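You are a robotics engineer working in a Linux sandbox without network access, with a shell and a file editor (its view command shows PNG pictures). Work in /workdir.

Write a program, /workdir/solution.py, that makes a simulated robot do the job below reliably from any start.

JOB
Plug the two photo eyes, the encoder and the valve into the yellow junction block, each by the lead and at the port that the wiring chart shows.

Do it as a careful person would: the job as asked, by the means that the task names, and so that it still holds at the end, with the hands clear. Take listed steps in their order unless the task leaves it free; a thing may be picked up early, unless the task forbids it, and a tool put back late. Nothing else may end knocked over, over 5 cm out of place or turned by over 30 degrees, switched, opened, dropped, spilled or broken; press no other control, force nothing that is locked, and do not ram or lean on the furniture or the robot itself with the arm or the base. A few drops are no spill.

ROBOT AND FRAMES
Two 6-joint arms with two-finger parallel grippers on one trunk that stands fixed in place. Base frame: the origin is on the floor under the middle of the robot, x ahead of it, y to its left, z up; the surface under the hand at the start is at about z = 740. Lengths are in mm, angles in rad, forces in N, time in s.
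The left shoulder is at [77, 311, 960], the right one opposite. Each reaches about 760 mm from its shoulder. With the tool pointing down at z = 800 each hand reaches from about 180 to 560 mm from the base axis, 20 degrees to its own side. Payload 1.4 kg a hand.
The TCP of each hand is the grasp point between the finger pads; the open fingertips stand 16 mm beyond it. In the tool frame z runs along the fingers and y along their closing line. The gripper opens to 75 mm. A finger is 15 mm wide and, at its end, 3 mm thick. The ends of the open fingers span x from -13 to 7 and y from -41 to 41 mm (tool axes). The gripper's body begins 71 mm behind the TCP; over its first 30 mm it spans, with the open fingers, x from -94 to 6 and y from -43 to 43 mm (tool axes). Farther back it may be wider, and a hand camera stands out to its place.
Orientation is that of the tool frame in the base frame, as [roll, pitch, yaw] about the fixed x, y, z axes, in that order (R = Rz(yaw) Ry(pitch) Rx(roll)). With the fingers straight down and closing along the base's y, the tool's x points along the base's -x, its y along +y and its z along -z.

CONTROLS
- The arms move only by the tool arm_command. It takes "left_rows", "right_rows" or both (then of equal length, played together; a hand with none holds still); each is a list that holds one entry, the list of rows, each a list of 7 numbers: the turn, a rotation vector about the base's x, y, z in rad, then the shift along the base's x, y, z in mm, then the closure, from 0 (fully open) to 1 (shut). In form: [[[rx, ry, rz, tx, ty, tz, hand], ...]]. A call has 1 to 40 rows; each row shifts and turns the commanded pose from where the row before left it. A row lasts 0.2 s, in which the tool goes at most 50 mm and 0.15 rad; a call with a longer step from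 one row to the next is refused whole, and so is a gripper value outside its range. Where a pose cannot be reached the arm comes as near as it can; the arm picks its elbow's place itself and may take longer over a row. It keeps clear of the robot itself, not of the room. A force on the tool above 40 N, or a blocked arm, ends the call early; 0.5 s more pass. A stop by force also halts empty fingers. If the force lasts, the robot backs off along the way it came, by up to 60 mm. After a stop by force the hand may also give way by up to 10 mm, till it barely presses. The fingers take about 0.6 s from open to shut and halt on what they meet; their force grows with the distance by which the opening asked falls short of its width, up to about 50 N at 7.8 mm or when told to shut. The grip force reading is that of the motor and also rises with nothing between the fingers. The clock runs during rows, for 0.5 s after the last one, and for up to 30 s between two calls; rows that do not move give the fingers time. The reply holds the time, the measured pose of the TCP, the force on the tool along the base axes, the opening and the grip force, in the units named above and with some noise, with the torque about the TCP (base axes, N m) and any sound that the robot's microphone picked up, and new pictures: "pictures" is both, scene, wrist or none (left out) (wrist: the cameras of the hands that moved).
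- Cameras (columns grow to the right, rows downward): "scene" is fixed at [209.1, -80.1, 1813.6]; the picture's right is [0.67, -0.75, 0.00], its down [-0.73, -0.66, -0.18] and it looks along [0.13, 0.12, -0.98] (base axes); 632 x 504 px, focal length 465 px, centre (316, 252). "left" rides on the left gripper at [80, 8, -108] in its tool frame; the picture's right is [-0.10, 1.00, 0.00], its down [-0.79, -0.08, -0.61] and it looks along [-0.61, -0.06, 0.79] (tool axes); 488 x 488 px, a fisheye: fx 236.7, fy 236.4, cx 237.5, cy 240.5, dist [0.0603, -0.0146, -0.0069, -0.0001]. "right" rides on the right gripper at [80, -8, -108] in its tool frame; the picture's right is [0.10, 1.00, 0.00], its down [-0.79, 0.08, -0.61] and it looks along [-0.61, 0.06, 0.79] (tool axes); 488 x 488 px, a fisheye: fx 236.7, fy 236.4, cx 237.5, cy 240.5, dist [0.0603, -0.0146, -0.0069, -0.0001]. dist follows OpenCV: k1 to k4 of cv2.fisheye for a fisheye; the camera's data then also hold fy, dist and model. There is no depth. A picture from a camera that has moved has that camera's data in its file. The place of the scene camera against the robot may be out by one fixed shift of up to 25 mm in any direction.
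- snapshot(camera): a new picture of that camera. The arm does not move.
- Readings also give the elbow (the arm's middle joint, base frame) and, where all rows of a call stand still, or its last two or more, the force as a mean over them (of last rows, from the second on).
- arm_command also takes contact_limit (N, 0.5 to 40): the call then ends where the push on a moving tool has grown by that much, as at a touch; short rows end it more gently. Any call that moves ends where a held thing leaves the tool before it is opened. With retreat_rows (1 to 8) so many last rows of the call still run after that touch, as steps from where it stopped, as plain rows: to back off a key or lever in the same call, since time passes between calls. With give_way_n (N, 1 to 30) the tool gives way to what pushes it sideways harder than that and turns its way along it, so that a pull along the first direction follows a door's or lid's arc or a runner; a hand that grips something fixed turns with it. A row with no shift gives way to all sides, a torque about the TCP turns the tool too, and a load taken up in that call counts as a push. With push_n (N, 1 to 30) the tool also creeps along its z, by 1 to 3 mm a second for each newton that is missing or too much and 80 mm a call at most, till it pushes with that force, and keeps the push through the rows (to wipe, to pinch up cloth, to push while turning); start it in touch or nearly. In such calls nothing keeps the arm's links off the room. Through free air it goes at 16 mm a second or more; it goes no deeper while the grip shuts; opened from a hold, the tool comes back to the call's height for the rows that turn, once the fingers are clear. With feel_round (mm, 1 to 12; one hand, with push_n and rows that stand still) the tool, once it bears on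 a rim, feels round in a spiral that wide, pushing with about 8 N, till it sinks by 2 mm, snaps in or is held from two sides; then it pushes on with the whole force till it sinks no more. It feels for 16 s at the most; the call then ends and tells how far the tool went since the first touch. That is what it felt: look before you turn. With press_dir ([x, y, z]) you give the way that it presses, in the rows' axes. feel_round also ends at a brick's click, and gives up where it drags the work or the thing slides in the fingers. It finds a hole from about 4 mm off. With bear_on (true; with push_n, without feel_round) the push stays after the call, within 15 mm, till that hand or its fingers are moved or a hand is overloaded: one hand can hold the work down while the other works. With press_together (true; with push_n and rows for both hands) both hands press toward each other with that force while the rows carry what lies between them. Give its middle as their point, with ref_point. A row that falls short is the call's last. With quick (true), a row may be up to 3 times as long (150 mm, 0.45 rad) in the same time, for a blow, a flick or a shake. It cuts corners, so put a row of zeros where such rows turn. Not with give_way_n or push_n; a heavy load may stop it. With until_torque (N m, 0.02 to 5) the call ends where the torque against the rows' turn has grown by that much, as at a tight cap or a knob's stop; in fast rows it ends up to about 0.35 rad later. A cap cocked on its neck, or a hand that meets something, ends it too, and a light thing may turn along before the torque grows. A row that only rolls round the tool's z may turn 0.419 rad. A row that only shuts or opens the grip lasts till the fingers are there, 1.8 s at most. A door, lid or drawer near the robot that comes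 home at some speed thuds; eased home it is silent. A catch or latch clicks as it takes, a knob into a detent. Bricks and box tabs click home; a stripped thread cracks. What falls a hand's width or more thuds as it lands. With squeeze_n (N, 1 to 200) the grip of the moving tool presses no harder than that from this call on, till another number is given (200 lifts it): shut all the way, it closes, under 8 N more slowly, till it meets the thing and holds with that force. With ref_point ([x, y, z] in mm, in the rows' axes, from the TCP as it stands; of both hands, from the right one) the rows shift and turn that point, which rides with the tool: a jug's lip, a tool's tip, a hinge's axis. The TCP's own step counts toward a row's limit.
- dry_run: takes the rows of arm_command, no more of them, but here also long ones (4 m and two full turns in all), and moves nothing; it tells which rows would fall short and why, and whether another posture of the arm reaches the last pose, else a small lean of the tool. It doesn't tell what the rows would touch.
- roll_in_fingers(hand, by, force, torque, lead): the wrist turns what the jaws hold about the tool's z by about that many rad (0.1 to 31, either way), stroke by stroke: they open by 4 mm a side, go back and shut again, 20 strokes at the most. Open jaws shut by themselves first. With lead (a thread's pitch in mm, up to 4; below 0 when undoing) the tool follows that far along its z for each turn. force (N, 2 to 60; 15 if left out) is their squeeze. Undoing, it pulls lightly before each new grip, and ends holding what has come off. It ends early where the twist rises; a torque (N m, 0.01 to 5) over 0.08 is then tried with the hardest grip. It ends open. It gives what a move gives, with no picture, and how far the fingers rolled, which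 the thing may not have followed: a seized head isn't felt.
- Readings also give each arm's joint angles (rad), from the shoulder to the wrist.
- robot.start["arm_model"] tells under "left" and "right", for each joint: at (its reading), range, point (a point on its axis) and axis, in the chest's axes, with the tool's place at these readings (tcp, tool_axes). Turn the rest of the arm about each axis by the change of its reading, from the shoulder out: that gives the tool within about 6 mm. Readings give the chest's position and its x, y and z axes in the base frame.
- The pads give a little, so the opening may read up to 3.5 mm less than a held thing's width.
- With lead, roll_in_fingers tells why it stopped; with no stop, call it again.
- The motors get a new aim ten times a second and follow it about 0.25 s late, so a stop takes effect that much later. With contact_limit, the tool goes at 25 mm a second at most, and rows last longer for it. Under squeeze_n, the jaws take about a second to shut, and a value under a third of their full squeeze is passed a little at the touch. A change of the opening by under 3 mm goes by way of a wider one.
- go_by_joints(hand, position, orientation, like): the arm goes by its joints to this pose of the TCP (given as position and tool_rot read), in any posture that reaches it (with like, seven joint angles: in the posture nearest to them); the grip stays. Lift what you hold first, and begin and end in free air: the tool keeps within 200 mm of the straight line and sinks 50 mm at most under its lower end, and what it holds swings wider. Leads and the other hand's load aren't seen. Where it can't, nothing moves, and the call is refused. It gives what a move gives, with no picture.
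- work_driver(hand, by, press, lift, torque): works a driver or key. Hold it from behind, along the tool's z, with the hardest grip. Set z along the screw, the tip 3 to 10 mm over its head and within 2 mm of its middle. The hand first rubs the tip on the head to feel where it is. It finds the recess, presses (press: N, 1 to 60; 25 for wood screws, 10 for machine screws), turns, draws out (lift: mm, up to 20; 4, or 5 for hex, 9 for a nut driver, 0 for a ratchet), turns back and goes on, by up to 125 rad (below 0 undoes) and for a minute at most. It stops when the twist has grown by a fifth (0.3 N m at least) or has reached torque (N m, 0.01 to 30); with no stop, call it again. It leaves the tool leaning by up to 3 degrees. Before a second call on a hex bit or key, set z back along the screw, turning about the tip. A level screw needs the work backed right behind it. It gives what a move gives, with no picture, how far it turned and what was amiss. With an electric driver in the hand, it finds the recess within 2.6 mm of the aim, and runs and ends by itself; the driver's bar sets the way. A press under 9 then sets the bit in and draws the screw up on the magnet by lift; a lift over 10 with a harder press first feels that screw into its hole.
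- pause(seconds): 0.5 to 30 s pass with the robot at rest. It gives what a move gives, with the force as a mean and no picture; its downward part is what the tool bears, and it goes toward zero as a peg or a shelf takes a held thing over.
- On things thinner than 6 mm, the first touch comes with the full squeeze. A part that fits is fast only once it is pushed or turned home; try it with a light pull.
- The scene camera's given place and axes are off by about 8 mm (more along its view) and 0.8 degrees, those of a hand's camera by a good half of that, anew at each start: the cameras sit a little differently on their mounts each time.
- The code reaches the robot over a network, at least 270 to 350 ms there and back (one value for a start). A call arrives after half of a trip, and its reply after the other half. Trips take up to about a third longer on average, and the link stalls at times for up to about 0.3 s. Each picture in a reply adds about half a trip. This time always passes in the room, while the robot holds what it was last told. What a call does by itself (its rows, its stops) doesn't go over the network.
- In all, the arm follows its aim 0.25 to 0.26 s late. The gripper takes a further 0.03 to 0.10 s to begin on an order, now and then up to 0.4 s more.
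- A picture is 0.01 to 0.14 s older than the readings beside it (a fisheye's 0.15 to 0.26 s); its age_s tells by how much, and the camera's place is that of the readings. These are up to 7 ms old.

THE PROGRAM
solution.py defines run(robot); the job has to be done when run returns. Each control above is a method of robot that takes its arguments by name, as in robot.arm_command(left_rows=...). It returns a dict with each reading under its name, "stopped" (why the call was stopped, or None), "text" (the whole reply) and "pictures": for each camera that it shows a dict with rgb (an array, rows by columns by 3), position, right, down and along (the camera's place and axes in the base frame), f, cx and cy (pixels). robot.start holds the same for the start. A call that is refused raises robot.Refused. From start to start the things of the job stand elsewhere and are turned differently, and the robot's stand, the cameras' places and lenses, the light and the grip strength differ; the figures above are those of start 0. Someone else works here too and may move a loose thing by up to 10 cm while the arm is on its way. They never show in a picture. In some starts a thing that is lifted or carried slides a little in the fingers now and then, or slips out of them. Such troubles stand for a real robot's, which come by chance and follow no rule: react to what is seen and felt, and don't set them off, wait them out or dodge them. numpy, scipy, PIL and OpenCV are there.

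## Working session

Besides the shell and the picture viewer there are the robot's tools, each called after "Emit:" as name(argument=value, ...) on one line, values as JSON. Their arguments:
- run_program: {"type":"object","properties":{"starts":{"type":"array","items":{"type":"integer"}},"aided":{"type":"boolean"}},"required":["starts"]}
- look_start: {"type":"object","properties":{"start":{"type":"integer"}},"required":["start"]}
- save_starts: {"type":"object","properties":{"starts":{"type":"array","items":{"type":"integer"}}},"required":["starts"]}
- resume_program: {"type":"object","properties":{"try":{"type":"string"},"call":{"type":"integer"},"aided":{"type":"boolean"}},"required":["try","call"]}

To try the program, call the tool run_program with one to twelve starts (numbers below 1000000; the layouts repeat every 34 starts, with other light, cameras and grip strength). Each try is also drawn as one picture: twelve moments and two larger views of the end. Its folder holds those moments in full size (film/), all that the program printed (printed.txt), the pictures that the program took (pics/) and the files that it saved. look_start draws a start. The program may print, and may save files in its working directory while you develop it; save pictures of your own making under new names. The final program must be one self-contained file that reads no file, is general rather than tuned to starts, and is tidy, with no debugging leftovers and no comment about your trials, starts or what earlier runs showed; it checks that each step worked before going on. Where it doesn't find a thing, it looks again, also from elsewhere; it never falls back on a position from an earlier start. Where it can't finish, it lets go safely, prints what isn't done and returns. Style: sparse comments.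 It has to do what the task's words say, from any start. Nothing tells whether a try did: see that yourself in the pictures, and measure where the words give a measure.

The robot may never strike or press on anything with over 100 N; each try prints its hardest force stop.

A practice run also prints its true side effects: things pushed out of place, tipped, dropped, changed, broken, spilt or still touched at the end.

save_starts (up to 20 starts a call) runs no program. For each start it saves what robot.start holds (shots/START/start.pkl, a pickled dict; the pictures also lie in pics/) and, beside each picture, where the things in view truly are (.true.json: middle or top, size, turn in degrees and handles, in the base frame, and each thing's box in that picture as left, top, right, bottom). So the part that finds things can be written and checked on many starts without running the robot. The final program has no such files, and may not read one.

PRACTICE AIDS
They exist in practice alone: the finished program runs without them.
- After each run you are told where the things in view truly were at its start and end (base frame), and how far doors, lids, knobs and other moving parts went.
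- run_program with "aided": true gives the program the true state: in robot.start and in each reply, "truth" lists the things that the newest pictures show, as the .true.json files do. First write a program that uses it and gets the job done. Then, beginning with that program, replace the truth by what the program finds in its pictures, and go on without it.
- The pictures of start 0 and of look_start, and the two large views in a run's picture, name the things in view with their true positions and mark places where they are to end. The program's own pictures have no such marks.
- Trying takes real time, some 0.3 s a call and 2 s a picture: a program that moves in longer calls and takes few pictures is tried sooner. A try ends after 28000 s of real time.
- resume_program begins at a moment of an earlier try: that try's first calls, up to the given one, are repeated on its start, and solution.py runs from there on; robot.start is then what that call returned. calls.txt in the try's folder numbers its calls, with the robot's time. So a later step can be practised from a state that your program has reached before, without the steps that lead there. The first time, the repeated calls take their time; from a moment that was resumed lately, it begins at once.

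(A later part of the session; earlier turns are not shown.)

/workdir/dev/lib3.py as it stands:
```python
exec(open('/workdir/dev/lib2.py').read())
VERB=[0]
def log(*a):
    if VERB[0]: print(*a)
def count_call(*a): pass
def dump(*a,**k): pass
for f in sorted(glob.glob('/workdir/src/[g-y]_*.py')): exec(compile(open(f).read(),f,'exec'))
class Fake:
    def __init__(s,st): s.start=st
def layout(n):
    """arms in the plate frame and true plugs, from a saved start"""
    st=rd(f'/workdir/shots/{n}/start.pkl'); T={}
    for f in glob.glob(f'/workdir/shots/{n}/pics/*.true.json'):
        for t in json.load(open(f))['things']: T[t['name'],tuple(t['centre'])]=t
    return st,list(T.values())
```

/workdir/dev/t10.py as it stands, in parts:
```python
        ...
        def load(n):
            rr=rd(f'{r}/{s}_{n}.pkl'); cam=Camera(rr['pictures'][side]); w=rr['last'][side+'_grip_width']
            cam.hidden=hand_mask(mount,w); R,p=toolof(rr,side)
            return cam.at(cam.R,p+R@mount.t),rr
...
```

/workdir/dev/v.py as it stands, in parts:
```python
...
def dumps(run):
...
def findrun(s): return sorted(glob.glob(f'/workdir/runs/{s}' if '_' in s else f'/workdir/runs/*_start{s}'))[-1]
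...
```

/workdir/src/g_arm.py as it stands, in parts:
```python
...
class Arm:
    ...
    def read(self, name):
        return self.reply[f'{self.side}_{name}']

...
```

```bash
cd /workdir && cat src/j_job.py; cat dev/devlog.py; cat dev/lg.sh
```

```text
WIRING = [('green', 'far eye', 'A'), ('purple', 'encoder', 'F'), ('orange', 'near eye', 'C'), ('black', 'valve', 'D')]
COLOURS = ('green', 'orange', 'purple', 'black')
PUSHES = ((6, 10), (8, 14), (9, 18), (10, 22))  # mm past the socket's rim, N


def places(x, y, step):
    """Where the centre of a lying plug could be within these ranges."""
    x, y = combine(np.arange(*x, step), np.arange(*y, step))
    return np.c_[x, y, 7 + 10 * ((np.abs(x) < 64) & (np.abs(y) < 359))]


class Job:
    def __init__(self, robot):
        self.robot, self.room = robot, Room()
        self.fit = np.r_[430, 0, BENCH_Z, np.zeros(13)]
        self.arms = [Arm(robot, side, self.fit[:3]) for side in ('left', 'right')]

    def park(self, arm):
        if np.abs(arm.q - arm.rest).max() > .15:
            arm.travel(arm.rest)

    def move(self, arm, q, speed=45):
        self.park(self.arms[arm is self.arms[0]])
        arm.travel(q, speed)

    def aim(self, arm, eye, azimuth=0, pitch=10):
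        """Brings an arm's camera to a place, pitched further up where need be."""
        R = np.array([pitched(azimuth, pitch + more) for more in range(0, 40, 5)])
        q, ok = arm.true.solve(np.array(eye) - R @ arm.eye.t, R)
        self.move(arm, q[ok.argmax()])

    def locate(self, arm, cam, doubt, keep=True):
        """The camera as the plate in its picture places it, or None. Improves the arms' calibration."""
        placed, share = register(cam, self.room.solids, doubt)
        log('  reg', share, placed.t - cam.t, np.degrees(rotvec(placed.R @ cam.R.T)))  # dev
        dump('reg', arm, placed, share=share, seated=dict(self.room.seated))  # dev
        if share < .4:
            return None
        if keep:
            arm.sightings.append((arm.q, *arm.tool(placed)))
            self.fit = calibrate(self.arms, self.fit)
        return placed

    def find_plate(self):
        for arm in self.arms:
            pictures = [arm.eye.rgb]
            for x, y in ((330, 200), (380, 60), (260, 330), (260, 100)):
                self.aim(arm, (np.array([x, y * arm.sign, 1080]) - self.fit[:3]) @ turn(Z * self.fit[3]))
                pictures.append(arm.look().rgb)
                mount, contrast = locate_camera(arm.eye, pictures, arm.read('grip_width'))
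                log('mount', mount, contrast)  # dev
                if contrast < .35:
                    continue
                arm.eye = arm.eye.at(arm.eye.R, mount)
                place = spot_block(arm.camera())
                if place is not None:
                    cam = arm.camera().within(turn(Z * place[3]), place[:3])
                    if not self.arms[0].sightings:
                        self.fit[:4] += np.r_[turn(Z * self.fit[3]) @ place[:3], place[3]]
                        self.fit = calibrate(self.arms, self.fit)
                    if self.locate(arm, cam, 1.3):
                        break
            else:
                raise Trouble(f'the {arm.side} hand does not find the junction block')
            arm.width = 10
            for eye, azimuth in (((0, 250, 280), -70), ((0, 60, 280), 70)):
                self.aim(arm, np.array(eye) * [1, arm.sign, 1], azimuth * arm.sign, 0)
                self.locate(arm, arm.look(), 1.3)
            log('fit', self.fit[:3], np.degrees(self.fit[3:]))  # dev

    def masked(self, cam, colour):
        shapes = [corners(*stalk) for stalk in self.room.stalks()]
        return cam.without(shapes + FITTINGS if colour == 'black' else shapes)

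    def search(self, colour, side, only):
        """A loose plug of this lead, by choice the one that points to the given side, and the views that show it."""
        cams = []
        near, far = self.arms[::side]
        for k, (arm, y) in enumerate(((near, 150), (far, 150), (near, 340), (far, 340), (near, 0))):
            arm.width = 10
            self.aim(arm, (min(-70, 370 - self.fit[0]), y * arm.sign, 330))
            cam = self.locate(arm, arm.look(), .6, len(arm.sightings) < 5) or arm.camera()
            cams.append(self.masked(cam, colour))
            plugs = find_plugs(cams, colour, places((-150, 400), (-600, 600), 3))
            log('search', colour, arm.side, *[(p.centre, p.tip, round(p.score, 2)) for p in plugs], truths(self, arm, colour))  # dev
            dump('search', arm, cams[-1], colour=colour, plugs=plugs, seated=dict(self.room.seated))  # dev
            plugs = [plug for plug in plugs if all(norm(plug.centre - miss) > 20 for miss in self.misses)]
            plugs = [plug for plug in plugs if plug.tip[1] * side > -.2 or only] or plugs * (k > 1)
            if plugs and plugs[0].score > (.48, .42, .36)[min(k, 2)]:
                return plugs[0], cams
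        self.misses = []
        raise Trouble(f'no loose {colour} plug is to be seen')

    def hover(self, grasp, colour, plug):
        """Looks at a plug from close by and returns where it lies."""
        arm = grasp.arm
        p, R, out = grasp_pose(plug.centre, plug.tip, *grasp[1:4])
        arm.width = 30
        self.move(arm, arm.true.solve(p + 90 * out, R, arm.true.solve(p, R)[0])[0])
        self.locate(arm, arm.look(), .5)
        cam = self.masked(arm.camera(), colour)
        plugs = find_plugs([cam], colour, places(*(plug.centre[:2, None] + [-120, 120]), 2))
        log('hover', *[(p.centre, p.tip, round(p.score, 2)) for p in plugs])  # dev
        dump('hover', arm, cam, colour=colour, plugs=plugs)  # dev
        plugs = [seen for seen in plugs if seen.score > .5]
        if not plugs:
            self.misses.append(plug.centre)
            raise Trouble(f'the {colour} plug is not where it seemed')
        return min(plugs, key=lambda seen: norm(seen.centre - plug.centre) / 200 - seen.score)

    def follow(self, grasp, colour, plug):
        """Where the plug lies now, seen between the fingertips."""
        arm = grasp.arm
        cam = self.masked(arm.look(), colour)
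        plug = fit_plug([cam], colour, plug.centre, plug.tip, (3, 3, 0, 0, 0, .08))
        log(' near', plug.centre, plug.tip, plug.score, (arm.pose[0] - grasp_pose(plug.centre, plug.tip, *grasp[1:4])[0]) @ arm.pose[1])  # dev
        dump('near', arm, cam, colour=colour, plugs=[plug])  # dev
        if plug.score < .33:
            raise Trouble(f'lost sight of the {colour} plug')
        return plug

    def pick(self, grasp, colour, plug):
        """Takes a lying plug and returns how it sits in the tool frame."""
        for height in (40, 14, 10):
            p, R, out = grasp_pose(plug.centre, plug.tip, *grasp[1:4])
            grasp.arm.line(p + height * out, R)
            plug = self.follow(grasp, colour, plug)
        grasp.arm.grip(21)
        return self.clasp(grasp, colour, plug)

    def clasp(self, grasp, colour, plug):
        arm = grasp.arm
        p, R, out = grasp_pose(plug.centre, plug.tip, *grasp[1:4])
        arm.line(p - 2 * out, R, 3)
        log(' down', (arm.pose[0] - p) @ R, (arm.pose[0] - p) @ out, arm.read('force'))  # dev
        q = arm.q
        pressed = arm.loaded(q, -3 * Z)
        arm.play([pressed], 5, q)
        arm.grip(0)
        at, axes = arm.pose
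        log(' shut', (at - p) @ R, (at - p) @ out, np.degrees(rotvec(axes @ R.T)) @ R, arm.read('grip_width'), arm.read('force'))  # dev
        dump('shut', arm, arm.look()); log('  ', truths(self, arm, colour, plug.centre))  # dev
        arm.play([q], 5, pressed)
        if not 10 < arm.read('grip_width') < 14.5:
            raise Trouble(f'the fingers missed the {colour} plug')
        held = Plug((plug.centre - p) @ R * [1, 0, 1], unit(plug.tip @ axes * [1, 0, 1]), 1)
        arm.line(at + 35 * Z, axes, 10)
        return self.in_hand(arm, arm.look(), colour, held)

    def in_hand(self, arm, cam, colour, held):
        p, R = arm.tool(cam)
        cam = cam.within(R, p)
        seen = fit_held(cam, colour, held)
        log('  held', seen.centre, seen.tip, seen.score, arm.read('grip_width'))  # dev
        dump('held', arm, cam, colour=colour, plugs=[seen], prior=held)  # dev
        if arm.read('grip_width') < 9.5 or seen.score < .25:
            raise Trouble(f'the {colour} plug has slipped')
        return seen

    def set_down(self, grasp, held, rest):
        arm = grasp.arm
        p, R, _ = grasp_pose(rest.centre, rest.tip, grasp.slant, grasp.flip, rest.lean)
        p[2] = max(p[2], (rest.centre - R @ held.centre)[2])
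        arm.travel(arm.true.solve(p + 40 * Z, R, arm.true.solve(p, R)[0])[0], 30, 60)
        arm.line(p + 10 * Z, R)
        arm.line(p - 1.5 * Z, R, 3)

    def regrasp(self, grasp, colour, held, rest):
        """Swings the hand to the slant for the socket while its half open fingers fence the plug in."""
        arm = grasp.arm
        arm.grip(17)
        p, R = arm.pose
        plug = Plug((p + R @ held.centre) * [1, 1, 0] + 7 * Z, unit(R @ held.tip * [1, 1, 0]), 1)
        p, R, _ = grasp_pose(plug.centre, plug.tip, np.linspace(grasp.slant, SLANT, 7), 1, np.full(7, rest.lean))
        arm.play(arm.true.nearest(p + Z, R, arm.q), 25)
        grasp = Grasp(arm, SLANT, 1, rest.lean)
        return self.clasp(grasp, colour, self.follow(grasp, colour, plug))

    def let_go(self, arm):
        arm.grip(26)
        arm.shift(50 * unit(Z - arm.pose[1][:, 2]))

    def sight(self, arm, colour, held, doubt, keep):
        """The tool's true pose and the plug in its fingers, seen over the plate."""
        cam = arm.look()
        held = self.in_hand(arm, cam, colour, held)
        p, R = arm.pose
        cam = cam.without([p + plug_corners(held, 30) @ R.T])
        placed = self.locate(arm, cam, doubt, keep) or self.locate(arm, cam, 1, False)
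        if placed is None:
            raise Trouble('the plate is not recognised from close by')
        return (*arm.tool(placed), held)

    def align(self, arm, colour, held, target, gaps):
        """Brings the pin's end upright over the target. Returns its height over it."""
        for k in range(len(gaps) + 4):
            p, R, seen = self.sight(arm, colour, held, *((.5, True) if k == 0 and len(gaps) > 2 else (.25, False)))
            pin = seen.centre + 24 * seen.tip
            error = p + R @ pin - target
            log(' align', error, R @ seen.tip, truths(self, arm, colour, target))  # dev
            if k >= len(gaps) and norm(error[:2]) < .7 + .3 * (k - len(gaps)) and 0 < error[2] < 6:
                return error[2]
            axes = turn(np.cross(R @ seen.tip, -Z) * (k < len(gaps) - 1)) @ R
            at, now = arm.pose
            goal = target + gaps[min(k, len(gaps) - 1)] * Z - axes @ pin
            arm.line(at + now @ R.T @ (goal - p), now @ R.T @ axes, 8)
        raise Trouble('the plug does not come to stand over its socket')

    def push(self, arm, colour, held, socket, gap):
        """Pushes the plug down from that height. True if it is then fast in the socket."""
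        def press(depth, force):
            nonlocal asked
            q = arm.loaded(arm.true.solve(p - (gap + depth) * Z, R, start)[0], -force * Z)
            arm.play([q], 6, asked)
            asked = q

        def offset():
            at, axes, seen = self.sight(arm, colour, held, .9, False)
            log(' push', at + axes @ seen.centre - socket, axes @ seen.tip, arm.pose[0] - p, arm.read('force'), arm.heard, truths(self, arm, colour, socket))  # dev
            return at + axes @ seen.centre - socket

        start = asked = arm.q
        p, R = arm.pose
        arm.heard = ''
        try:
            for step in ((.5, 0), (2, 3), (4, 6)):
                press(*step)
            if offset()[2] > 22.8:
                return False
            for step in PUSHES:
                if 'snap' not in arm.heard:
                    press(*step)
            seat = offset() - SEAT * Z
            return 'snap' in arm.heard and abs(seat[2]) < 2 and norm(seat) < 12
        finally:
            arm.play([arm.q], 10, asked)

    def insert(self, arm, colour, held, name, pose):
        socket = SOCKETS[name]
        self.move(arm, arm.true.solve(*pose)[0], 30)
        ahead = unit(arm.pose[1][:, 2] * [1, 1, 0])
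        for k, probe in enumerate((0, -2.5, 2.5, -5, 5)):
            gap = self.align(arm, colour, held, socket + probe * ahead, (5, 3) if k else (16, 8, 3))
            if self.push(arm, colour, held, socket, gap):
                arm.grip(24)
                self.room.seated[name] = colour
                arm.shift(-45 * arm.pose[1][:, 2], 10)
                return
            arm.shift(8 * Z, 4)
        raise Trouble(f'the {colour} plug does not go into {name}')

    def recover(self, arm, laid):
        """Puts a held plug back where it was taken, and raises the hand."""
        if arm.width == 0 and arm.read('grip_width') > 9.5 and arm.pose[0][2] > 40:
            arm.shift(30 * Z, 10)
            arm.travel(laid[0], 30)
            arm.line(*laid[1], 5)
        if arm.pose[0][2] < 120:
            self.let_go(arm)

    def connect(self, colour, name, other):
        """Brings one plug of a lead into the named socket; its other plug is for the other socket."""
        inserting = {arm: pose for arm in self.arms if (pose := stance(self.room, arm, name))}
        anchor = SOCKETS[other] if other in self.room.seated else None
        side = 1 if SOCKETS[name][1] > SOCKETS[other][1] else -1
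        self.misses, laid = [], None
        for _ in range(5):
            try:
                plug, cams = self.search(colour, side, anchor is not None)
                for _ in range(3):
                    grasp, rest = plan_pick(self.room, self.arms, list(inserting), plug, lambda: resting_places(plug, cams, set(COLOURS) - {colour}, anchor))
                    plug, before = self.hover(grasp, colour, plug), plug
                    if norm(plug.centre - before.centre) < 20 and plug.tip @ before.tip > .96:
                        break
                arm = grasp.arm
                held = self.pick(grasp, colour, plug)
                laid = arm.q, (arm.pose[0] - 33 * Z, arm.pose[1])
                if rest:
                    self.set_down(grasp, held, rest)
                    if grasp.flip < 0 or arm not in inserting:
                        self.let_go(arm)
                        continue
                    held = self.regrasp(grasp, colour, held, rest)
                    laid = arm.q, (arm.pose[0] - 33 * Z, arm.pose[1])
                self.insert(arm, colour, held, name, inserting[arm])
                say(colour, name, 'in')  # dev
                return
            except Trouble as trouble:
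                say(colour, name, trouble)  # dev
                for arm in self.arms:
                    self.recover(arm, laid)


def run(robot):
    job = Job(robot)
    job.find_plate()
    for colour, *names in WIRING:
        for name, other in (names, names[::-1])[::-1 if colour in ('orange', 'black') else 1]:
            job.connect(colour, name, other)
    for arm in job.arms:
        job.park(arm)
import pickle, time
np.set_printoptions(precision=2, suppress=True, linewidth=250, legacy='1.25')
DEV = dict(call=0, n=0, t=0, pic={}, dumps=[], t0=time.time())
def count_call(arm):
    DEV['call'] += 1; DEV['t'] = arm.reply['time_s']
    first = arm.reply['text'].split('\n')[0]
    if not first.startswith('time_s'): log('  text:', arm.reply['text'].split('time_s')[0][:300].replace('\n', ' | '))
    extra = [l for l in arm.reply['text'].split('chest axes')[-1].split('\n')[1:] if l and not l.startswith(('truth', 'picture'))]
    if extra: log('  tail:', ' | '.join(extra)[:300])
    if arm.reply.get('pictures'): DEV['pic'][arm.side] = DEV['call'], DEV['n']; DEV['n'] += 1
def log(*a):
    with open('log.txt', 'a') as f: print('%d %.0f' % (DEV['call'], DEV['t']), *['%.2f' % x if isinstance(x, (float, np.floating)) else x for x in a], file=f)
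def say(*a):
    log('###', *a); print(DEV['call'], *a)
def dump(tag, arm, cam, **more):
    more = {k: [tuple(p) for p in v] if k == 'plugs' else tuple(v) if k == 'prior' else v for k, v in more.items()}
    with open('dumps.pkl', 'ab') as f:
        pickle.dump(dict(tag=tag, side=arm.side, call=DEV['pic'][arm.side][0], npic=DEV['pic'][arm.side][1], R=cam.R, t=cam.t, f=cam.f, c=cam.c, k=cam.k, hidden=np.packbits(cam.hidden), q=arm.q, pose=arm.pose,
                         eye=(arm.eye.R, arm.eye.t), width=arm.read('grip_width'), truth=arm.reply.get('truth'), **more), f)
def truths(job, arm, colour, near=None):
    T = [(np.array(t['centre']), t['tilt']) for t in arm.reply.get('truth') or [] if t['name'] == colour + ' plug']
    T = [((c - job.fit[:3]) @ turn(Z * job.fit[3]), c, tilt) for c, tilt in T]
    if near is not None: return 'T ' + ' '.join('%s %d' % (c, tilt) for p, c, tilt in T if norm(p - near) < 90)
    return 'T ' + ' '.join('%s %d' % (p.round(), tilt) for p, c, tilt in T)


#!/bin/bash
# lg.sh RUN pattern [from] [to] [cols]
d=$(ls -d /workdir/runs/$1 /workdir/runs/*_start$1 2>/dev/null | tail -1)
awk -v a=${3:-0} -v b=${4:-99999} '$1>=a && $1<=b' $d/log.txt | grep -E "$2" | sed -E -e 's/array//g' -e 's/stopped in row.*(limit at [0-9]+ N).*/STOP \1/' -e 's/([0-9]\.[0-9])[0-9]*/\1/g' -e 's/\.0?([] ,])/\1/g' -e 's/ +/ /g' -e 's/\[ /[/g' -e 's/ \]/]/g' -e 's/[(),]//g' -e 's/^([0-9]+) [0-9]+/\1/' | cut -c1-${5:-150}
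```

```bash
cd /workdir && cat src/d_plate.py src/e_see.py src/e_spot.py; cat dev/v.py
```

```text
# Plate frame: x across the plate (away from the robot), y along it, z up from the bench; mm.
SOCKETS = {name: np.array(p) for name, p in {
    **{port: (10.6, 95 - 38 * k, 41.2) for k, port in enumerate('ABCDEF')},
    'near eye': (10.5, 295, 53.6), 'far eye': (10.5, 200, 53.6),
    'encoder': (20.6, -200, 71.5), 'valve': (26.4, -295, 53.6)}.items()}


def plate_model():
    parts = [Box('steel', (-64.1, 64.1), (-358.9, 358.9), (9.9, 10)), Box('yellow', (-27, 27.5), (-124.2, 124.2), (10, 33.2))]
    for x, y, z in SOCKETS.values():
        parts += [Cyl('steel', 2, (x, y), 9.3, (z - 8.5, z - 6)), Cyl('steel', 2, (x, y), 7.7, (z - 6, z)),
                  Cyl('hole', 2, (x, y), 2.9, (z - .1, z + .05))]
    for y in (295, 200, -200, -295):
        parts.append(Box('label', (-59.6, -41.6), (y - 37, y + 37), (10, 10.1)))
    for y in (295, 200):
        parts += [Box('navy', (-24, 24.8), (y - 11.5, y + 11.5), (10.4, 45)), Cyl('green', 2, (-15.6, y), 1.8, (45, 45.5))]
        parts += [Cyl('red', 0, (y, z), 4.8, (-24.8, -24)) for z in (19.4, 33.5)]
    parts += [Box('steel', (-1.4, 4.4), (-225.7, -174.3), (10, 61.3)), Box('steel', (-27.5, -1.4), (-225.7, -174.3), (10, 11.9)),
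              Cyl('black', 0, (-200, 34.5), 24.6, (4.4, 33.8)), Box('black', (4.4, 32.1), (-210.4, -189.6), (34.5, 63.1)),
              Box('steel', (-33.6, 10.8), (-306.8, -283.2), (12, 37.7)), Box('black', (10.8, 40.7), (-307.5, -282.5), (11, 45))]
    for x in (-23.4, -5.4):
        parts += [Cyl('brass', 2, (x, -295), 5.5, (37.7, 44.8)), Cyl('blue', 2, (x, -295), 4.7, (44.8, 47.8))]
    return parts


def plug_model(colour, centre=(0, 0, 0)):
    """A plug standing on its pin."""
    at, z = centre[:2], centre[2]
    parts = [Cyl('steel', 2, at, 1.3, (z - 23.8, z - 22.3), 2.4), Cyl('steel', 2, at, 2.4, (z - 22.3, z - 15)),
             Cyl('steel', 2, at, 6.8, (z - 15, z - 7)), Cyl(colour, 2, at, 6.3, (z - 7, z + 14.3)), Cyl(colour, 2, at, 4, (z + 14.3, z + 25), 2.4)]
    for part in parts:
        part.density = 2
    return parts


PLATE = plate_model()
BENCH = [Box('table', (-100, 300), (-480, 480), (-20, 0))]
FITTINGS = [corners(part.lo - 1, part.hi + 1) for part in PLATE[1:]]


# Outline of a finger as its camera sees it; tool axes, y counted outward from the inner face.
FINGER = np.array([(6, 6.9, -6), (6, 3.1, 15.5), (6, 2.5, 16.2), (6, .9, 16.2), (5, .3, 16.2), (-5.8, .1, 14.1), (-24.7, .7, -6)])


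def finger_outline(width):
    points = np.vstack([np.linspace(a, b, 3 + int(norm(b - a) / 2)) for a, b in zip(FINGER, FINGER[1:])]) + Y * width / 2
    along = np.repeat(np.diff(FINGER, axis=0), 3 + (norm(np.diff(FINGER, axis=0)) / 2).astype(int), axis=0)
    return np.vstack([points, points * [1, -1, 1]]), unit(np.vstack([along, along * [-1, 1, -1]]))


def locate_camera(cam, pictures, width):
    """Where the camera sits in the tool frame, from the dark fingers in pictures with different backgrounds."""
    bright = np.max([features(rgb)[..., 0] for rgb in pictures], 0)
    points, along = finger_outline(width)
    tangent = unit(cam.project(points + .1 * along) - cam.project(points))
    outward = tangent[:, ::-1] * [-1, 1]
    grid = np.stack(np.meshgrid(*[np.arange(-9, 10)] * 3), -1).reshape(-1, 3)
    shift = np.zeros(3)
    for step, reach in ((1.8, 2), (.3, 1), (.1, 1)):
        uv = cam.project(points - (shift + step * grid)[:, None])
        contrast = np.tanh((sample(bright, uv + reach * outward) - sample(bright, uv - reach * outward)) / .5).mean(1)
        shift = shift + step * grid[contrast.argmax()]
    return cam.t + shift, contrast.max()


def hand_mask(cam, width):
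    """The pixels that the hand hides from its camera, which is given in the tool frame."""
    finger = np.vstack([FINGER, [(6, 0, -62), (6, 24, -62), (-30, 24, -62), (-60, 0, -62)]]) + Y * width / 2
    body = [(x, y * max(50, width / 2 + 26), z) for x in (-40, 8) for y in (-1, 1) for z in (-60, -100, -190)]
    mask = np.zeros(cam.rgb.shape[:2], np.uint8)
    for part in (finger, finger * [1, -1, 1], body):
        cv2.fillConvexPoly(mask, cv2.convexHull(cam.project(part).round().astype(np.int32)), 1)
    return cv2.dilate(mask, np.ones((3, 3), np.uint8))


def spot_block(cam):
    """Rough x, y, z and turn of the plate, from the nearest yellow patch of the block's size."""
    f = cv2.GaussianBlur(features(cam.rgb), (0, 0), 1)
    count, labels = cv2.connectedComponents(((f[..., 1] < -.55) & (f[..., 2] > .2)).astype(np.uint8))
    found = []
    for k in range(1, count):
        uv = np.argwhere(labels == k)[:, ::-1]
        if len(uv) < 300 or (cam.ray(uv)[:, 2] > -.2).any():
            continue
        P = cam.at_height(uv, 30) * [1, 1, 0]
        along = np.linalg.eigh(np.cov(P.T))[1][:, 2]
        along *= np.sign(along[1])
        R = np.c_[np.cross(along, Z), along, Z]
        low, high = np.percentile(P @ R, (1, 99), axis=0)
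        if 190 < (high - low)[1] < 330 and 35 < (high - low)[0] < 110:
            found.append(np.r_[R @ (low + high) / 2, np.arctan2(-along[0], along[1])])
    return min(found, key=lambda place: place[0], default=None)


def register(cam, solids, doubt):
    """Corrects a camera that is given in the plate's frame, and tells what share of the plate's edges fit."""
    def outline(c):
        return Outline(c, solids, BENCH, c.hidden)

    first = outline(cam)
    if len(first.P) < 150:
        return cam, 0.
    pivot = np.median(first.P, 0)
    spread = doubt * np.array([10, 10, 8, .04, .04, .04])
    if doubt > .3:
        cam = search(cam, first, pivot, spread)
    return refine(cam, outline, pivot, spread)[:2]


def plug_axes(tip, side):
    """Axes of a plug's model: z toward the cable, y toward the given side."""
    x = unit(np.cross(tip, side))
    return np.stack([x, np.cross(x, tip), -tip], -1)


def plug_corners(plug, cable=0):
    return plug.centre + corners((-9, -9, -27), (9, 9, 27 + cable)) @ plug_axes(plug.tip, Y + .01 * X).T


def fit_held(cam, colour, guess):
    """The plug between the fingers, in the camera's frame of reference (the tool's)."""
    axes, solids = plug_axes(guess.tip, Y), plug_model(colour)
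    spread = np.array([.3, 1.5, 4, .04, .005, .001])
    seen = cam.within(axes, guess.centre)
    seen = search(seen, Outline(seen, solids), np.zeros(3), spread)
    seen, share, _ = refine(seen, lambda c: Outline(c, solids), np.zeros(3), spread, (2, 1.5))
    axes = cam.R @ seen.R.T
    return Plug(cam.t - axes @ seen.t, -axes[:, 2], share)


def tone(cam, colour):
    """How much each pixel looks like the given lead, from 0 to 1; NaN where it is hidden."""
    if colour not in cam.tones:
        light, blue, green = np.moveaxis(features(cv2.GaussianBlur(cam.image, (0, 0), .6)), -1, 0)
        warm = np.clip(-blue / .4 - .5, 0, 1)
        if colour == 'black':
            around = cv2.blur(cv2.morphologyEx(cv2.medianBlur(light, 5), cv2.MORPH_CLOSE, np.ones((33, 33))), (21, 21))
            dark = np.minimum(around, np.median(light[cam.hidden == 0]) + .25) - light
            value = np.clip(dark / .8, 0, 1) * np.clip(2 - np.abs(green) / .1, 0, 1) * np.clip(2.5 - np.abs(blue - .1) / .15, 0, 1)
        else:
            value = {'green': np.clip(green / .45, 0, 1) * (1 - warm),
                     'purple': np.clip(-green / .42, 0, 1) * (1 - warm),
                     'orange': np.clip((.2 - blue) / 1.2, 0, 1) * np.clip(1.5 - np.abs(green + .1) / .2, 0, 1)}[colour]
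        pixels = np.stack(np.meshgrid(*map(np.arange, light.shape[::-1])), -1)
        cam.tones[colour] = np.where(cam.shows(pixels) & (cam.hidden == 0), value, np.nan).astype(np.float32)
    return cam.tones[colour]


def patch(along, across):
    return [(s, t) for s in along for t in across]


# Patches of a plug seen from the side (mm along and across it), and which must show more of its colour than which.
PATCHES = [patch((-11, -6, -1, 5.5), (-4.8, -2)), patch((-11, -6, -1, 5.5), (4.8, 2)),
           patch((-11, -5, 1, 6), (-8.3,)), patch((-11, -5, 1, 6), (8.3,)),
           patch((2, 5.5), (-3.5, 0, 3.5)), patch((8.7, 12), (-3.5, 0, 3.5)), patch((18, 23, 29), (0,)),
           patch((-15, -20, -25), (0,)), patch((-16, -21), (-6.5, 6.5))]
CONTRASTS = np.array([(0, 2), (1, 3), (4, 5), (4, 6), (7, 8)])
SPOTS = np.vstack(PATCHES)
MEMBERS = np.repeat(np.eye(len(PATCHES), dtype=np.float32), [len(p) for p in PATCHES], axis=0)


def likeness(cams, colour, centres, tips):
    """How well plugs at these centres with these tip directions fit the pictures, up to about 1."""
    total, weights = 0, 0
    for cam in cams:
        across = unit(np.cross(tips, centres - cam.t))
        uv = cam.project(centres)
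        along, across = ((cam.project(centres + 10 * v) - cam.project(centres - 10 * v)) / 20 for v in (tips, across))
        values = sample(tone(cam, colour), uv[:, None] + SPOTS[:, :1] * along[:, None] + SPOTS[:, 1:] * across[:, None])
        seen = np.isfinite(values) @ MEMBERS
        means = np.nan_to_num(values) @ MEMBERS / (seen + 1e-6)
        known = (seen[:, CONTRASTS] > 0).all(-1)
        contrast = np.where(known, means[:, CONTRASTS[:, 0]] - means[:, CONTRASTS[:, 1]], .3)
        weight = known[:, 2] * known.mean(1) * np.minimum(norm(along), 1.5)
        total, weights = total + weight * (contrast.mean(1) + contrast.min(1)) / 2, weights + weight
    return total / np.maximum(weights, .3)


def fit_plug(cams, colour, centre, tip, spread, axes=np.eye(3)):
    """The best fitting plug near a guess. The spread holds three shifts and three turns in the given axes."""
    spread = np.array(spread, float) + 1e-6

    def plugs(x):
        return centre + x[:, :3] @ axes.T, unit(tip + np.cross(x[:, 3:] @ axes.T, tip))

    def score(x, _):
        return likeness(cams, colour, *plugs(x)) - .004 * ((x / spread) ** 2).sum(1)

    centres, tips = plugs(climb(score, spread, 700)[None])
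    return Plug(centres[0], tips[0], likeness(cams, colour, centres, tips)[0])


def scan(cam, colour, places):
    """The plugs that one picture shows lying at any of these places, best first."""
    value = tone(cam, colour)
    known = np.isfinite(value).astype(np.float32)
    size = 237 / np.median(norm(places - cam.t))
    near, wide = (cv2.GaussianBlur(np.nan_to_num(value), (0, 0), s * size) / (cv2.GaussianBlur(known, (0, 0), s * size) + 1e-3) for s in (3, 10))
    bulge = sample((near - wide) * known, cam.project(places))
    places = places[np.argsort(-bulge)[:min(900, (bulge > .12).sum())]]
    tips = heading(np.arange(0, 360, 15.))
    centres, tips = (places[:, None] + 3 * tips).reshape(-1, 3), np.tile(tips, (len(places), 1))
    scores = likeness([cam], colour, centres, tips)
    found = []
    while len(found) < 4 and scores.max(initial=0) > .27:
        k = scores.argmax()
        found.append(Plug(centres[k], tips[k], scores[k]))
        scores[norm(centres - centres[k]) < 30] = 0
    return found


def find_plugs(cams, colour, places):
    """The plugs of a lead that the pictures agree on, best first; they may lie higher than the places."""
    found = []
    for cam, guess in sorted(((cam, g) for cam in cams for g in scan(cam, colour, places)), key=lambda g: -g[1].score):
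        if any(plug.score > .4 and norm(cam.project(plug.centre) - cam.project(guess.centre)) < 8 for plug in found):
            continue
        plug = fit_plug(cams, colour, guess.centre, guess.tip, (3, 3, 1, 0, 0, .15))
        if plug.score < .45 and len(cams) > 1:
            sight = unit(cam.t - guess.centre)
            side = unit(np.cross(sight, Y + .1 * Z))
            raised = fit_plug(cams, colour, guess.centre + 15 * sight, guess.tip, (2, 2, 30, .3, .3, .1), np.c_[side, np.cross(sight, side), sight])
            plug = raised if raised.score > plug.score + .1 else plug
        found.append(plug)
    found.sort(key=lambda plug: -plug.score)
    return [plug for k, plug in enumerate(found) if plug.score > .36 and all(norm(plug.centre - o.centre) > 30 for o in found[:k])]


"""v.py RUN cols scale [x0,y0,x1,y1] call[:tag] ... -> view/a.png"""
exec(open('/workdir/dev/lib3.py').read())
def dumps(run):
    out=[]
    with open(run+'/dumps.pkl','rb') as f:
        while True:
            try: out.append(pickle.load(f))
            except EOFError: break
    calls=sorted({d['call'] for d in out})
    for d in out: d.setdefault('npic',calls.index(d['call']))
    return out
def camof(run,d):
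    rgb=cv2.imread(sorted([f for f in glob.glob(run+'/pics/*.png') if '/000_' not in f],key=lambda f:int(f.split('/')[-1].split('_')[0]))[d['npic']])[:,:,::-1].copy()
    cam=Camera(dict(rgb=rgb,position=d['t'],right=d['R'][:,0],down=d['R'][:,1],along=d['R'][:,2],f=d['f'][0],fy=d['f'][1],cx=d['c'][0],cy=d['c'][1],dist=d['k']))
    cam.hidden=np.unpackbits(d['hidden'])[:488*488].reshape(488,488)
    return cam
def findrun(s): return sorted(glob.glob(f'/workdir/runs/{s}' if '_' in s else f'/workdir/runs/*_start{s}'))[-1]
def draw(run,d,box,sc,plain=False):
    cam=camof(run,d); x0,y0,x1,y1=box; im=gam(zoom(cam.rgb,x0,y0,x1,y1,sc)) if sc>=1 else gam(cv2.resize(cam.rgb[y0:y1,x0:x1],None,fx=sc,fy=sc,interpolation=cv2.INTER_AREA))
    def pts(P,col):
        for u,v in (cam.project(P)+.5-[x0,y0])*sc: cv2.circle(im,(int(u),int(v)),0 if sc<3 else 1,col,-1)
    if not plain:
        if d['tag']=='reg':
            room=Room(); room.seated=d['seated']; pts(Outline(cam,room.solids,BENCH,cam.hidden).P,(255,0,255))
        for k,p in enumerate(d.get('plugs',[])):
            p=Plug(*p); A=plug_axes(p.tip,Y+.01*X); o=Outline(cam.within(A,p.centre),plug_model(d['colour'])); pts(p.centre+o.P@A.T,(255,0,0) if k==0 else (255,255,0))
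    cv2.putText(im,f"{d['call']} {d['tag']}",(2,12),0,.45,(255,255,255),1)
    return im
if __name__=='__main__' and sys.argv[0].endswith('v.py'):
    run=findrun(sys.argv[1]); D=dumps(run); cols=int(sys.argv[2]); sc=float(sys.argv[3]); A=sys.argv[4:]; box=(0,0,488,488)
    if ',' in A[0]: box=tuple(map(int,A.pop(0).split(',')))
    ims=[]
    for a in A:
        if '/' in a: r,a=a.split('/'); run=findrun(r); D=dumps(run)
        c,_,tag=a.partition(':'); plain=tag=='-'; tag='' if plain else tag
        d=min([d for d in D if not tag or d['tag']==tag][::-1],key=lambda d:abs(d['call']-int(c)))
        ims.append(draw(run,d,box,sc,plain))
    wr('a',tile(ims,cols))
```

```bash
cd /workdir && python3 - <<'E'
import re
s=open('dev/devlog.py').read()
s=s.replace("if l and not l.startswith(('truth', 'picture'))]","if l and not l.startswith(('truth', 'picture', 'stops so far'))]")
open('dev/devlog.py','w').write(s)
E
dev/lg.sh 016_start46 '###|plan' 0 9999 130; echo; dev/lg.sh 016_start63 '###|plan' 0 9999 130
```

```text
110 ### green far eye the green plug does not go into far eye
217 ### green far eye the green plug does not go into far eye
324 ### green far eye the green plug does not go into far eye
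433 ### green far eye the green plug does not go into far eye
440 plan 11.5 left [70 1 0 0.5] [95 305.7 120 0]
552 ### green far eye the green plug does not go into far eye

50 ### green far eye in
53 plan 46.3 right [100 1 10 12.5] [140 -162 -60 20]
78 ### green A the right arm stopped: STOP limit at 40 N
82 plan 26.8 right [57 1 25 26.8] None
130 ### green A in
132 plan 33 right [100 1 20 22.5] [115 -411.2 -90 10]
192 ### purple encoder in
195 plan 145.1 left [115 -1 55 151.6] [115 -0.5 45 -20]
197 plan 101 left [100 1 -45 112.5] [140 113.9 60 -20]
211 ### purple F the left arm stopped: STOP limit at 40 N
215 plan 135.9 left [115 -1 50 132.7] [115 -2 45 -20]
217 plan 112.8 left [100 1 -50 127.5] [140 111.1 60 -20]
231 ### purple F the fingers missed the purple plug
235 plan inf None None None
235 ### purple F the plug is out of reach
237 plan inf None None None
237 ### purple F the plug is out of reach
242 plan 121 left [100 1 -55 147.5] [140 110.9 60 -20]
257 ### purple F the fingers missed the purple plug
262 plan 45.9 right [100 1 30 47.5] [115 -379.5 -90 10]
321 ### orange C in
324 plan 37.3 left [115 1 -25 29] [95 288.1 90 -10]
348 ### orange near eye the left arm stopped: STOP limit at 40 N
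```

```bash
cd /workdir && dev/lg.sh 016_start46 'align|push|held|reg|shut|down|fit|text|tail' 0 115 170
```

```text
2 reg 0.7 [14.7 -20.6 5.6] [2.7 2.6 0.2]
4 reg 0.6 [1.2 -0.6 1.2] [0.4 0 0.1]
6 reg 0.7 [0.1 -0.7 -0] [0.3 0.1 -0.2]
6 fit [329.9 -44.5 739.5] [1 -0 -0.2 0.5 3.1 1.9 -0.4 0 -0 -0 0 -0 -0]
9 reg 0.7 [16.3 -9.8 5.2] [0.8 3.2 -1.6]
11 reg 0.6 [0.1 -1.9 0.2] [0.4 0.3 -0.1]
13 reg 0.7 [-0.2 -0.5 0.4] [-0.2 -0 0.2]
13 fit [325.5 -45.9 738.8] [0.2 0.4 -0.4 0.8 2.9 1.9 -0.7 -0.1 -0.1 0.4 2.4 -1.7 0.3]
16 reg 0.7 [-2.7 -0.3 -0.4] [0.1 -0.4 -0]
18 reg 0.6 [0.2 0.4 -2.5] [-0.4 -0 0.2]
26 down [3.9 0.5 -1.4] 3.3 [-2.5 0.2 5.1]
28 shut [2.6 -0.8 -1] 2.3 [0 0.8 0.6] 12.8 [0.3 -3.5 7.8]
32 held [1.6 -0.1 10.9] [0.8 0 0.5] 0.7 12.7
34 held [1.3 -0 11] [0.8 0 0.5] 0.7 12.7
34 reg 0.6 [-2 2.4 -1.7] [0.5 -0.4 -0.1]
34 align [-3.7 3 43.3] [0 0 -1] T [348 153 860] 1
36 held [1.3 -0.1 10.9] [0.8 0 0.5] 0.6 12.7
36 reg 0.6 [-1.3 0.9 -1.2] [0.3 -0.3 -0.3]
36 align [0.5 -0.6 15.5] [-0 0 -1] T [352 150 832] 0
38 held [1.3 -0 10.9] [0.8 0 0.5] 0.7 12.7
38 reg 0.6 [-0.6 1.5 -1] [0.3 -0.3 -0.1]
38 align [0.1 0 7.7] [0 0 -1] T [352 150 824] 0
40 held [1.3 -0.1 10.9] [0.8 0 0.5] 0.6 12.7
40 reg 0.6 [-0.5 1.5 -1.2] [0.3 -0.3 -0.2]
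40 align [0.5 -0.2 2.9] [0 0 -1] T [352 150 819] 0
44 held [1.2 -0.1 10.9] [0.8 0 0.5] 0.7 12.7
44 reg 0.5 [-0 0.9 -0.3] [0.5 -0.9 -0.1]
44 push [0.5 -0.5 23.6] [0 0 -1] [-0.4 0 -5.9] [-11 0.6 22.2] T [352 150 816] 1
47 held [1.3 -0.1 10.9] [0.8 0 0.5] 0.7 12.7
47 reg 0.6 [-1.2 1.5 -1.4] [0.3 -0.3 -0.3]
47 align [2.2 0.8 5] [0 0 -1] T [351 151 821] 1
49 held [1.2 -0.1 10.8] [0.8 0 0.5] 0.7 12.7
49 reg 0.6 [-0.8 1.7 -1.6] [0.3 -0.4 -0.1]
49 align [0.2 -0.4 4.7] [-0 -0 -1] T [350 150 821] 1
51 held [1.3 -0.1 10.9] [0.8 0 0.5] 0.7 12.7
51 reg 0.6 [-0.7 1.3 -1.2] [0.3 -0.4 -0.2]
51 align [-0 -0.1 3.9] [-0 -0 -1] T [349 150 820] 1
55 held [1.3 -0.1 10.9] [0.8 0 0.5] 0.6 12.7
55 reg 0.5 [1 1.6 -0.6] [0.4 -0.7 0.2]
55 push [-1.4 0 20.1] [-0 -0 -1] [-0.6 -0.9 -8.9] [-0.3 0.4 5.9] T [350 150 812] 1
60 held [1.3 -0 11] [0.8 0 0.5] 0.6 12.7
60 reg 0.5 [1 1.5 -0.6] [0.5 -0.7 0.2]
60 push [-1.4 0 20.1] [-0 -0 -1] [-0.6 -0.9 -9] [-0.7 -0.4 7] T [350 150 812] 1
63 held [0.5 -0.2 10.3] [0.8 -0 0.5] 0.6 11.8
63 reg 0.5 [-1.5 1.7 -1.9] [0.4 -0.3 -0.5]
63 align [34.4 -22.7 35.7] [0.1 -0.1 -0.9] T [383 130 851] 7
65 held [0.5 -0.1 10.3] [0.8 -0 0.5] 0.5 11.7
65 reg 0.5 [-0.7 0.9 -1.4] [0.3 -0.4 -0.1]
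65 align [2.4 -0.5 8.7] [0 -0 -1] T [355 150 824] 10
67 held [0.5 -0.1 10.4] [0.8 -0 0.5] 0.5 11.7
67 reg 0.6 [-0.1 1.4 -1.4] [0.4 -0.3 -0]
67 align [0 -0 2.8] [0 -0 -1] T [352 151 818] 10
71 held [0.5 -0 10.4] [0.8 -0 0.5] 0.6 11.7
71 reg 0.5 [0.4 1.3 -0.8] [0.5 -0.8 0]
71 push [3.3 0.9 20.8] [0 -0 -1] [0.7 0.2 -7.9] [-1.8 0.2 10.5] T [354 151 812] 9
76 held [0.6 -0.1 10.4] [0.8 -0 0.5] 0.6 11.7
76 reg 0.5 [0.8 1.4 -0.8] [0.5 -1 0]
76 push [3.3 1 20.6] [0 -0 -1] [0.4 0.1 -8.5] [-0.5 -1.6 9.4] T [354 151 812] 9
79 held [0.9 -0.3 10.6] [0.8 -0 0.5] 0.5 12.0
79 reg 0.5 [-1.7 1.5 -2.1] [0.3 -0.4 -0.5]
79 align [40.8 -13.5 27.2] [0.1 -0 -0.9] T [381 137 843] 12
81 held [1 -0.2 10.6] [0.8 -0 0.5] 0.4 12.0
81 reg 0.6 [-0.2 1.7 -1.4] [0.3 -0.3 0]
81 align [3.8 0.5 9] [0 -0 -1] T [348 150 826] 18
83 held [0.9 -0.2 10.6] [0.8 -0 0.5] 0.4 12.0
83 reg 0.5 [-0 1.8 -1.7] [0.4 -0.4 -0]
83 align [0.4 -0 2.7] [0 -0 -1] T [344 149 819] 18
87 held [-0.7 -0.2 9.5] [0.8 -0 0.5] 0.5 12.0
87 reg 0.5 [-0.3 0.6 -0.8] [0.4 -0.4 -0]
87 push [-11.3 0.5 16.7] [-0 -0 -1] [-6 2.5 -12.7] [-1.5 -0.6 6.7] T [338 151 807] 20
92 held [-0.5 -0.3 9.6] [0.8 -0 0.5] 0.5 12.0
92 reg 0.5 [-0.4 0.9 -0.9] [0.3 -0.5 -0.1]
92 push [-11.2 0.5 16.7] [-0 -0 -1] [-5.9 2.5 -12.5] [-0.6 0.3 4.9] T [338 151 807] 20
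95 held [1 -0.4 10.6] [0.8 -0 0.5] 0.5 12.0
95 reg 0.5 [-1 2.2 -1.6] [0.2 -0.3 -0.3]
95 align [22.1 -12.5 30.6] [0.1 -0 -0.9] T [372 139 847] 11
97 held [-0.8 -0.3 9.4] [0.8 -0 0.5] 0.5 12.0
97 reg 0.5 [-1.1 0.9 -1.2] [0.3 -0.3 -0.2]
97 align [0.6 -0.1 8.8] [0 0 -1] T [355 150 823] 19
99 held [-0.7 -0.3 9.5] [0.8 -0 0.5] 0.5 12.0
99 reg 0.5 [-0.5 1.3 -1.1] [0.2 -0.3 -0.2]
99 align [0.3 0.3 2.8] [-0 0 -1] T [354 151 817] 19
103 held [-0.7 -0.2 9.5] [0.8 -0 0.5] 0.5 12.0
103 reg 0.5 [1.2 1 -0.4] [0.6 -0.8 0.4]
103 push [8 1.7 22.6] [0 -0 -1] [1.4 -0.5 -6.4] [0.2 0.7 10.4] T [357 152 813] 18
108 held [-0.7 -0.3 9.4] [0.8 -0 0.5] 0.5 12.0
108 reg 0.5 [1.5 0.5 0] [0.4 -1.1 0.3]
108 push [7.9 1.4 21.6] [0 0 -1] [0.9 0.2 -8.6] [-2.7 -0.2 17.2] T [357 151 812] 18
```

```bash
cd /workdir && ls runs/016_start46 runs/016_start46/film | head -40; sed -n 50,64p runs/016_start46/calls.txt | cut -c1-400; awk '$1>=52 && $1<=63' runs/016_start46/log.txt | cut -c1-300
```

```text
runs/016_start46:
calls.txt
dumps.pkl
film
film.png
log.txt
pics
printed.txt
solution.py

runs/016_start46/film:
00_0s.png
01_49s.png
02_96s.png
03_137s.png
04_196s.png
05_278s.png
06_348s.png
07_486s.png
08_673s.png
09_831s.png
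10_977s.png
11_1120s.png
50 121.8 s arm_command
51 122.9 s arm_command
52 125.4 s arm_command
53 126.9 s arm_command
54 128.4 s arm_command
55 129.6 s arm_command
56 132.9 s arm_command
57 134.0 s arm_command
58 135.2 s arm_command
59 136.4 s arm_command
60 137.4 s arm_command
61 142.4 s arm_command
62 143.9 s arm_command
63 145.0 s arm_command
64 149.2 s arm_command
55 130   held [ 1.38 -0.1  10.99] [0.83 0.01 0.56] 0.65 12.70
55 130   reg 0.58 [ 1.01  1.69 -0.66] [ 0.49 -0.73  0.21]
55 130  push [-1.47  0.08 20.15] [-0.   -0.01 -1.  ] [-0.65 -0.93 -8.98] [-0.3, 0.4, 5.9]  T [350. 150. 812.] 1
60 137   held [ 1.37 -0.09 11.01] [0.83 0.01 0.56] 0.67 12.70
60 137   reg 0.58 [ 1.02  1.54 -0.66] [ 0.51 -0.73  0.26]
60 137  push [-1.46  0.08 20.14] [-0.   -0.01 -1.  ] [-0.65 -0.93 -9.  ] [-0.7, -0.4, 7.0]  T [350. 150. 812.] 1
63 145   held [ 0.52 -0.24 10.39] [ 0.83 -0.01  0.56] 0.64 11.80
63 145   reg 0.58 [-1.53  1.73 -1.96] [ 0.4  -0.36 -0.57]
63 145  align [ 34.42 -22.72  35.79] [ 0.17 -0.1  -0.98] T [383. 130. 851.] 7
```

```bash
cd /workdir && cat > /tmp/q.py <<'E'
import sys
sys.argv=['x']
exec(open('/workdir/dev/v.py').read())
run=findrun('016_start46'); D=dumps(run)
for d in D:
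    if d['tag']=='reg' and 38<=d['call']<=66: print(d['call'], d['q'].round(3), d['pose'][0].round(1))
s=pickle.load(open('/workdir/shots/12/start.pkl','rb'))
print(np.array(s['arm_model']['left']['range']))
print(np.array(s['arm_model']['left']['point']), np.array(s['arm_model']['left']['axis']), s['arm_model']['left']['at'], s['arm_model']['left']['tcp'])
E
OMP_NUM_THREADS=1 python3 /tmp/q.py; cat dev/lib3.py
```

```text
38 [ 0.81  0.07  2.69 -0.36  2.3   0.72] [  3.  197.5  92.7]
40 [ 0.81  0.09  2.69 -0.38  2.3   0.72] [  3.3 197.5  88. ]
44 [ 0.81  0.12  2.7  -0.42  2.3   0.73] [  2.8 197.6  82.1]
47 [ 0.81  0.08  2.69 -0.38  2.31  0.73] [  2.9 198.2  90.3]
49 [ 0.81  0.07  2.69 -0.36  2.3   0.74] [  0.8 196.7  90. ]
51 [ 0.81  0.08  2.69 -0.36  2.3   0.74] [  0.5 197.6  88.8]
55 [ 0.81  0.12  2.71 -0.41  2.29  0.75] [ -0.1 196.7  79.8]
60 [ 0.81  0.12  2.71 -0.42  2.29  0.74] [ -0.1 196.7  79.8]
63 [ 0.81  0.11  2.65 -0.56  2.38  0.71] [ 35.5 178.8 118.7]
65 [ 0.81  0.09  2.65 -0.32  2.34  0.77] [  7.5 197.9  92.8]
[[-2.58  3.02]
 [-1.54  2.06]
 [ 0.    0.  ]
 [ 0.03  3.05]
 [-1.54  1.54]
 [ 0.03  3.11]
 [-2.06  2.06]]
[[ 60.  300.  -40.9]
 [ 77.7 309.3   0. ]
 [ 77.7 309.3   0. ]
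 [ 96.9 319.5 263.1]
 [319.6 437.2 251.5]
 [354.7 455.8 177.6]
 [319.7 437.6 142.2]] [[ 0.    0.   -1.  ]
 [-0.47  0.88  0.  ]
 [ 0.    0.    0.  ]
 [-0.47  0.88  0.  ]
 [-0.47  0.88  0.  ]
 [ 0.88  0.47  0.  ]
 [ 0.   -0.01  1.  ]] [-0.48625, 0.08221, 0.0, 1.77483, 1.28212, 1.57725, -0.4852] [275.6, 438.4, 11.2]
exec(open('/workdir/dev/lib2.py').read())
VERB=[0]
def log(*a):
    if VERB[0]: print(*a)
def count_call(*a): pass
def dump(*a,**k): pass
for f in sorted(glob.glob('/workdir/src/[g-y]_*.py')): exec(compile(open(f).read(),f,'exec'))
class Fake:
    def __init__(s,st): s.start=st
def layout(n):
    """arms in the plate frame and true plugs, from a saved start"""
    st=rd(f'/workdir/shots/{n}/start.pkl'); T={}
    for f in glob.glob(f'/workdir/shots/{n}/pics/*.true.json'):
        for t in json.load(open(f))['things']: T[t['name'],tuple(t['centre'])]=t
    return st,list(T.values())
```

```bash
cd /workdir && ls -ld --time-style=full-iso runs/01[3-6]* | cut -c30-; ls -l --time-style=full-iso runs/016_start46 runs/016_start0 | cut -c25-; ls runs/016_start46/pics | wc -l; tail -3 runs/016_start*/calls.txt; nproc; cat runs/016_start63/printed.txt | tail -20
```

```text
 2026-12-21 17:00:37.489456515 +0000 runs/013_start38
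 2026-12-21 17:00:10.173455573 +0000 runs/013_start39
 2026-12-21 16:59:39.685454523 +0000 runs/013_start40
 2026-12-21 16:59:45.129454710 +0000 runs/013_start46
 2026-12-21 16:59:37.137454435 +0000 runs/013_start48
 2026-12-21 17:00:09.705455557 +0000 runs/013_start50
 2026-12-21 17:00:17.953455841 +0000 runs/013_start56
 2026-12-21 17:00:37.221456506 +0000 runs/013_start57
 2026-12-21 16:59:45.273454715 +0000 runs/013_start62
 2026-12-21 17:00:36.793456491 +0000 runs/013_start63
 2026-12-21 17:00:18.801455871 +0000 runs/013_start65
 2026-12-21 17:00:34.125456399 +0000 runs/013_start67
 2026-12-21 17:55:49.237570652 +0000 runs/014_start0
 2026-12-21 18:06:53.017593529 +0000 runs/015_start0
 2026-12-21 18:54:48.421692628 +0000 runs/016_start0
 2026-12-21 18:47:14.653676989 +0000 runs/016_start46
 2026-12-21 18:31:21.833644151 +0000 runs/016_start63


    13531 1970-01-01 00:00:00.000000000 +0000 calls.txt
 10037516 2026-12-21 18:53:39.797690263 +0000 dumps.pkl
     4096 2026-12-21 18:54:48.301692624 +0000 film
  1316884 1970-01-01 00:00:00.000000000 +0000 film.png
    58166 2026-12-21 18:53:59.445690940 +0000 log.txt
    20480 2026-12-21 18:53:39.695835079 +0000 pics
     3086 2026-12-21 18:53:59.449690940 +0000 printed.txt
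    59537 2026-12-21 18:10:33.716063920 +0000 solution.py



    13258 1970-01-01 00:00:00.000000000 +0000 calls.txt
 10926684 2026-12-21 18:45:23.265673150 +0000 dumps.pkl
     4096 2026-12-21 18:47:14.441676982 +0000 film
  1254408 1970-01-01 00:00:00.000000000 +0000 film.png
    36033 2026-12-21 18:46:16.957675000 +0000 log.txt
    16384 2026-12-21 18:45:21.758735510 +0000 pics
     1770 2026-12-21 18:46:16.957675000 +0000 printed.txt
    59537 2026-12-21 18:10:33.328549083 +0000 solution.py
372
2
  File "solution.py", line 1216, in run
    job.connect(colour, name, other)
    ~~~~~~~~~~~^^^^^^^^^^^^^^^^^^^^^
  File "solution.py", line 1208, in connect
    self.recover(arm, laid)
    ~~~~~~~~~~~~^^^^^^^^^^^
  File "solution.py", line 1176, in recover
    self.let_go(arm)
    ~~~~~~~~~~~^^^^^
  File "solution.py", line 1097, in let_go
    arm.grip(26)
    ~~~~~~~~^^^^
  File "solution.py", line 706, in grip
    self.send(np.zeros((3, 6)))
    ~~~~~~~~~^^^^^^^^^^^^^^^^^^
  File "solution.py", line 702, in send
    raise Trouble(f'the {self.side} arm stopped: {self.reply["stopped"]}')
<run_path>.Trouble: the left arm stopped: stopped in row 2 (left hand): the force on the tool passed its limit at 40 N (the readings are from after the stop); the commanded pose is now the measured onetail: option used in invalid context -- 3
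```

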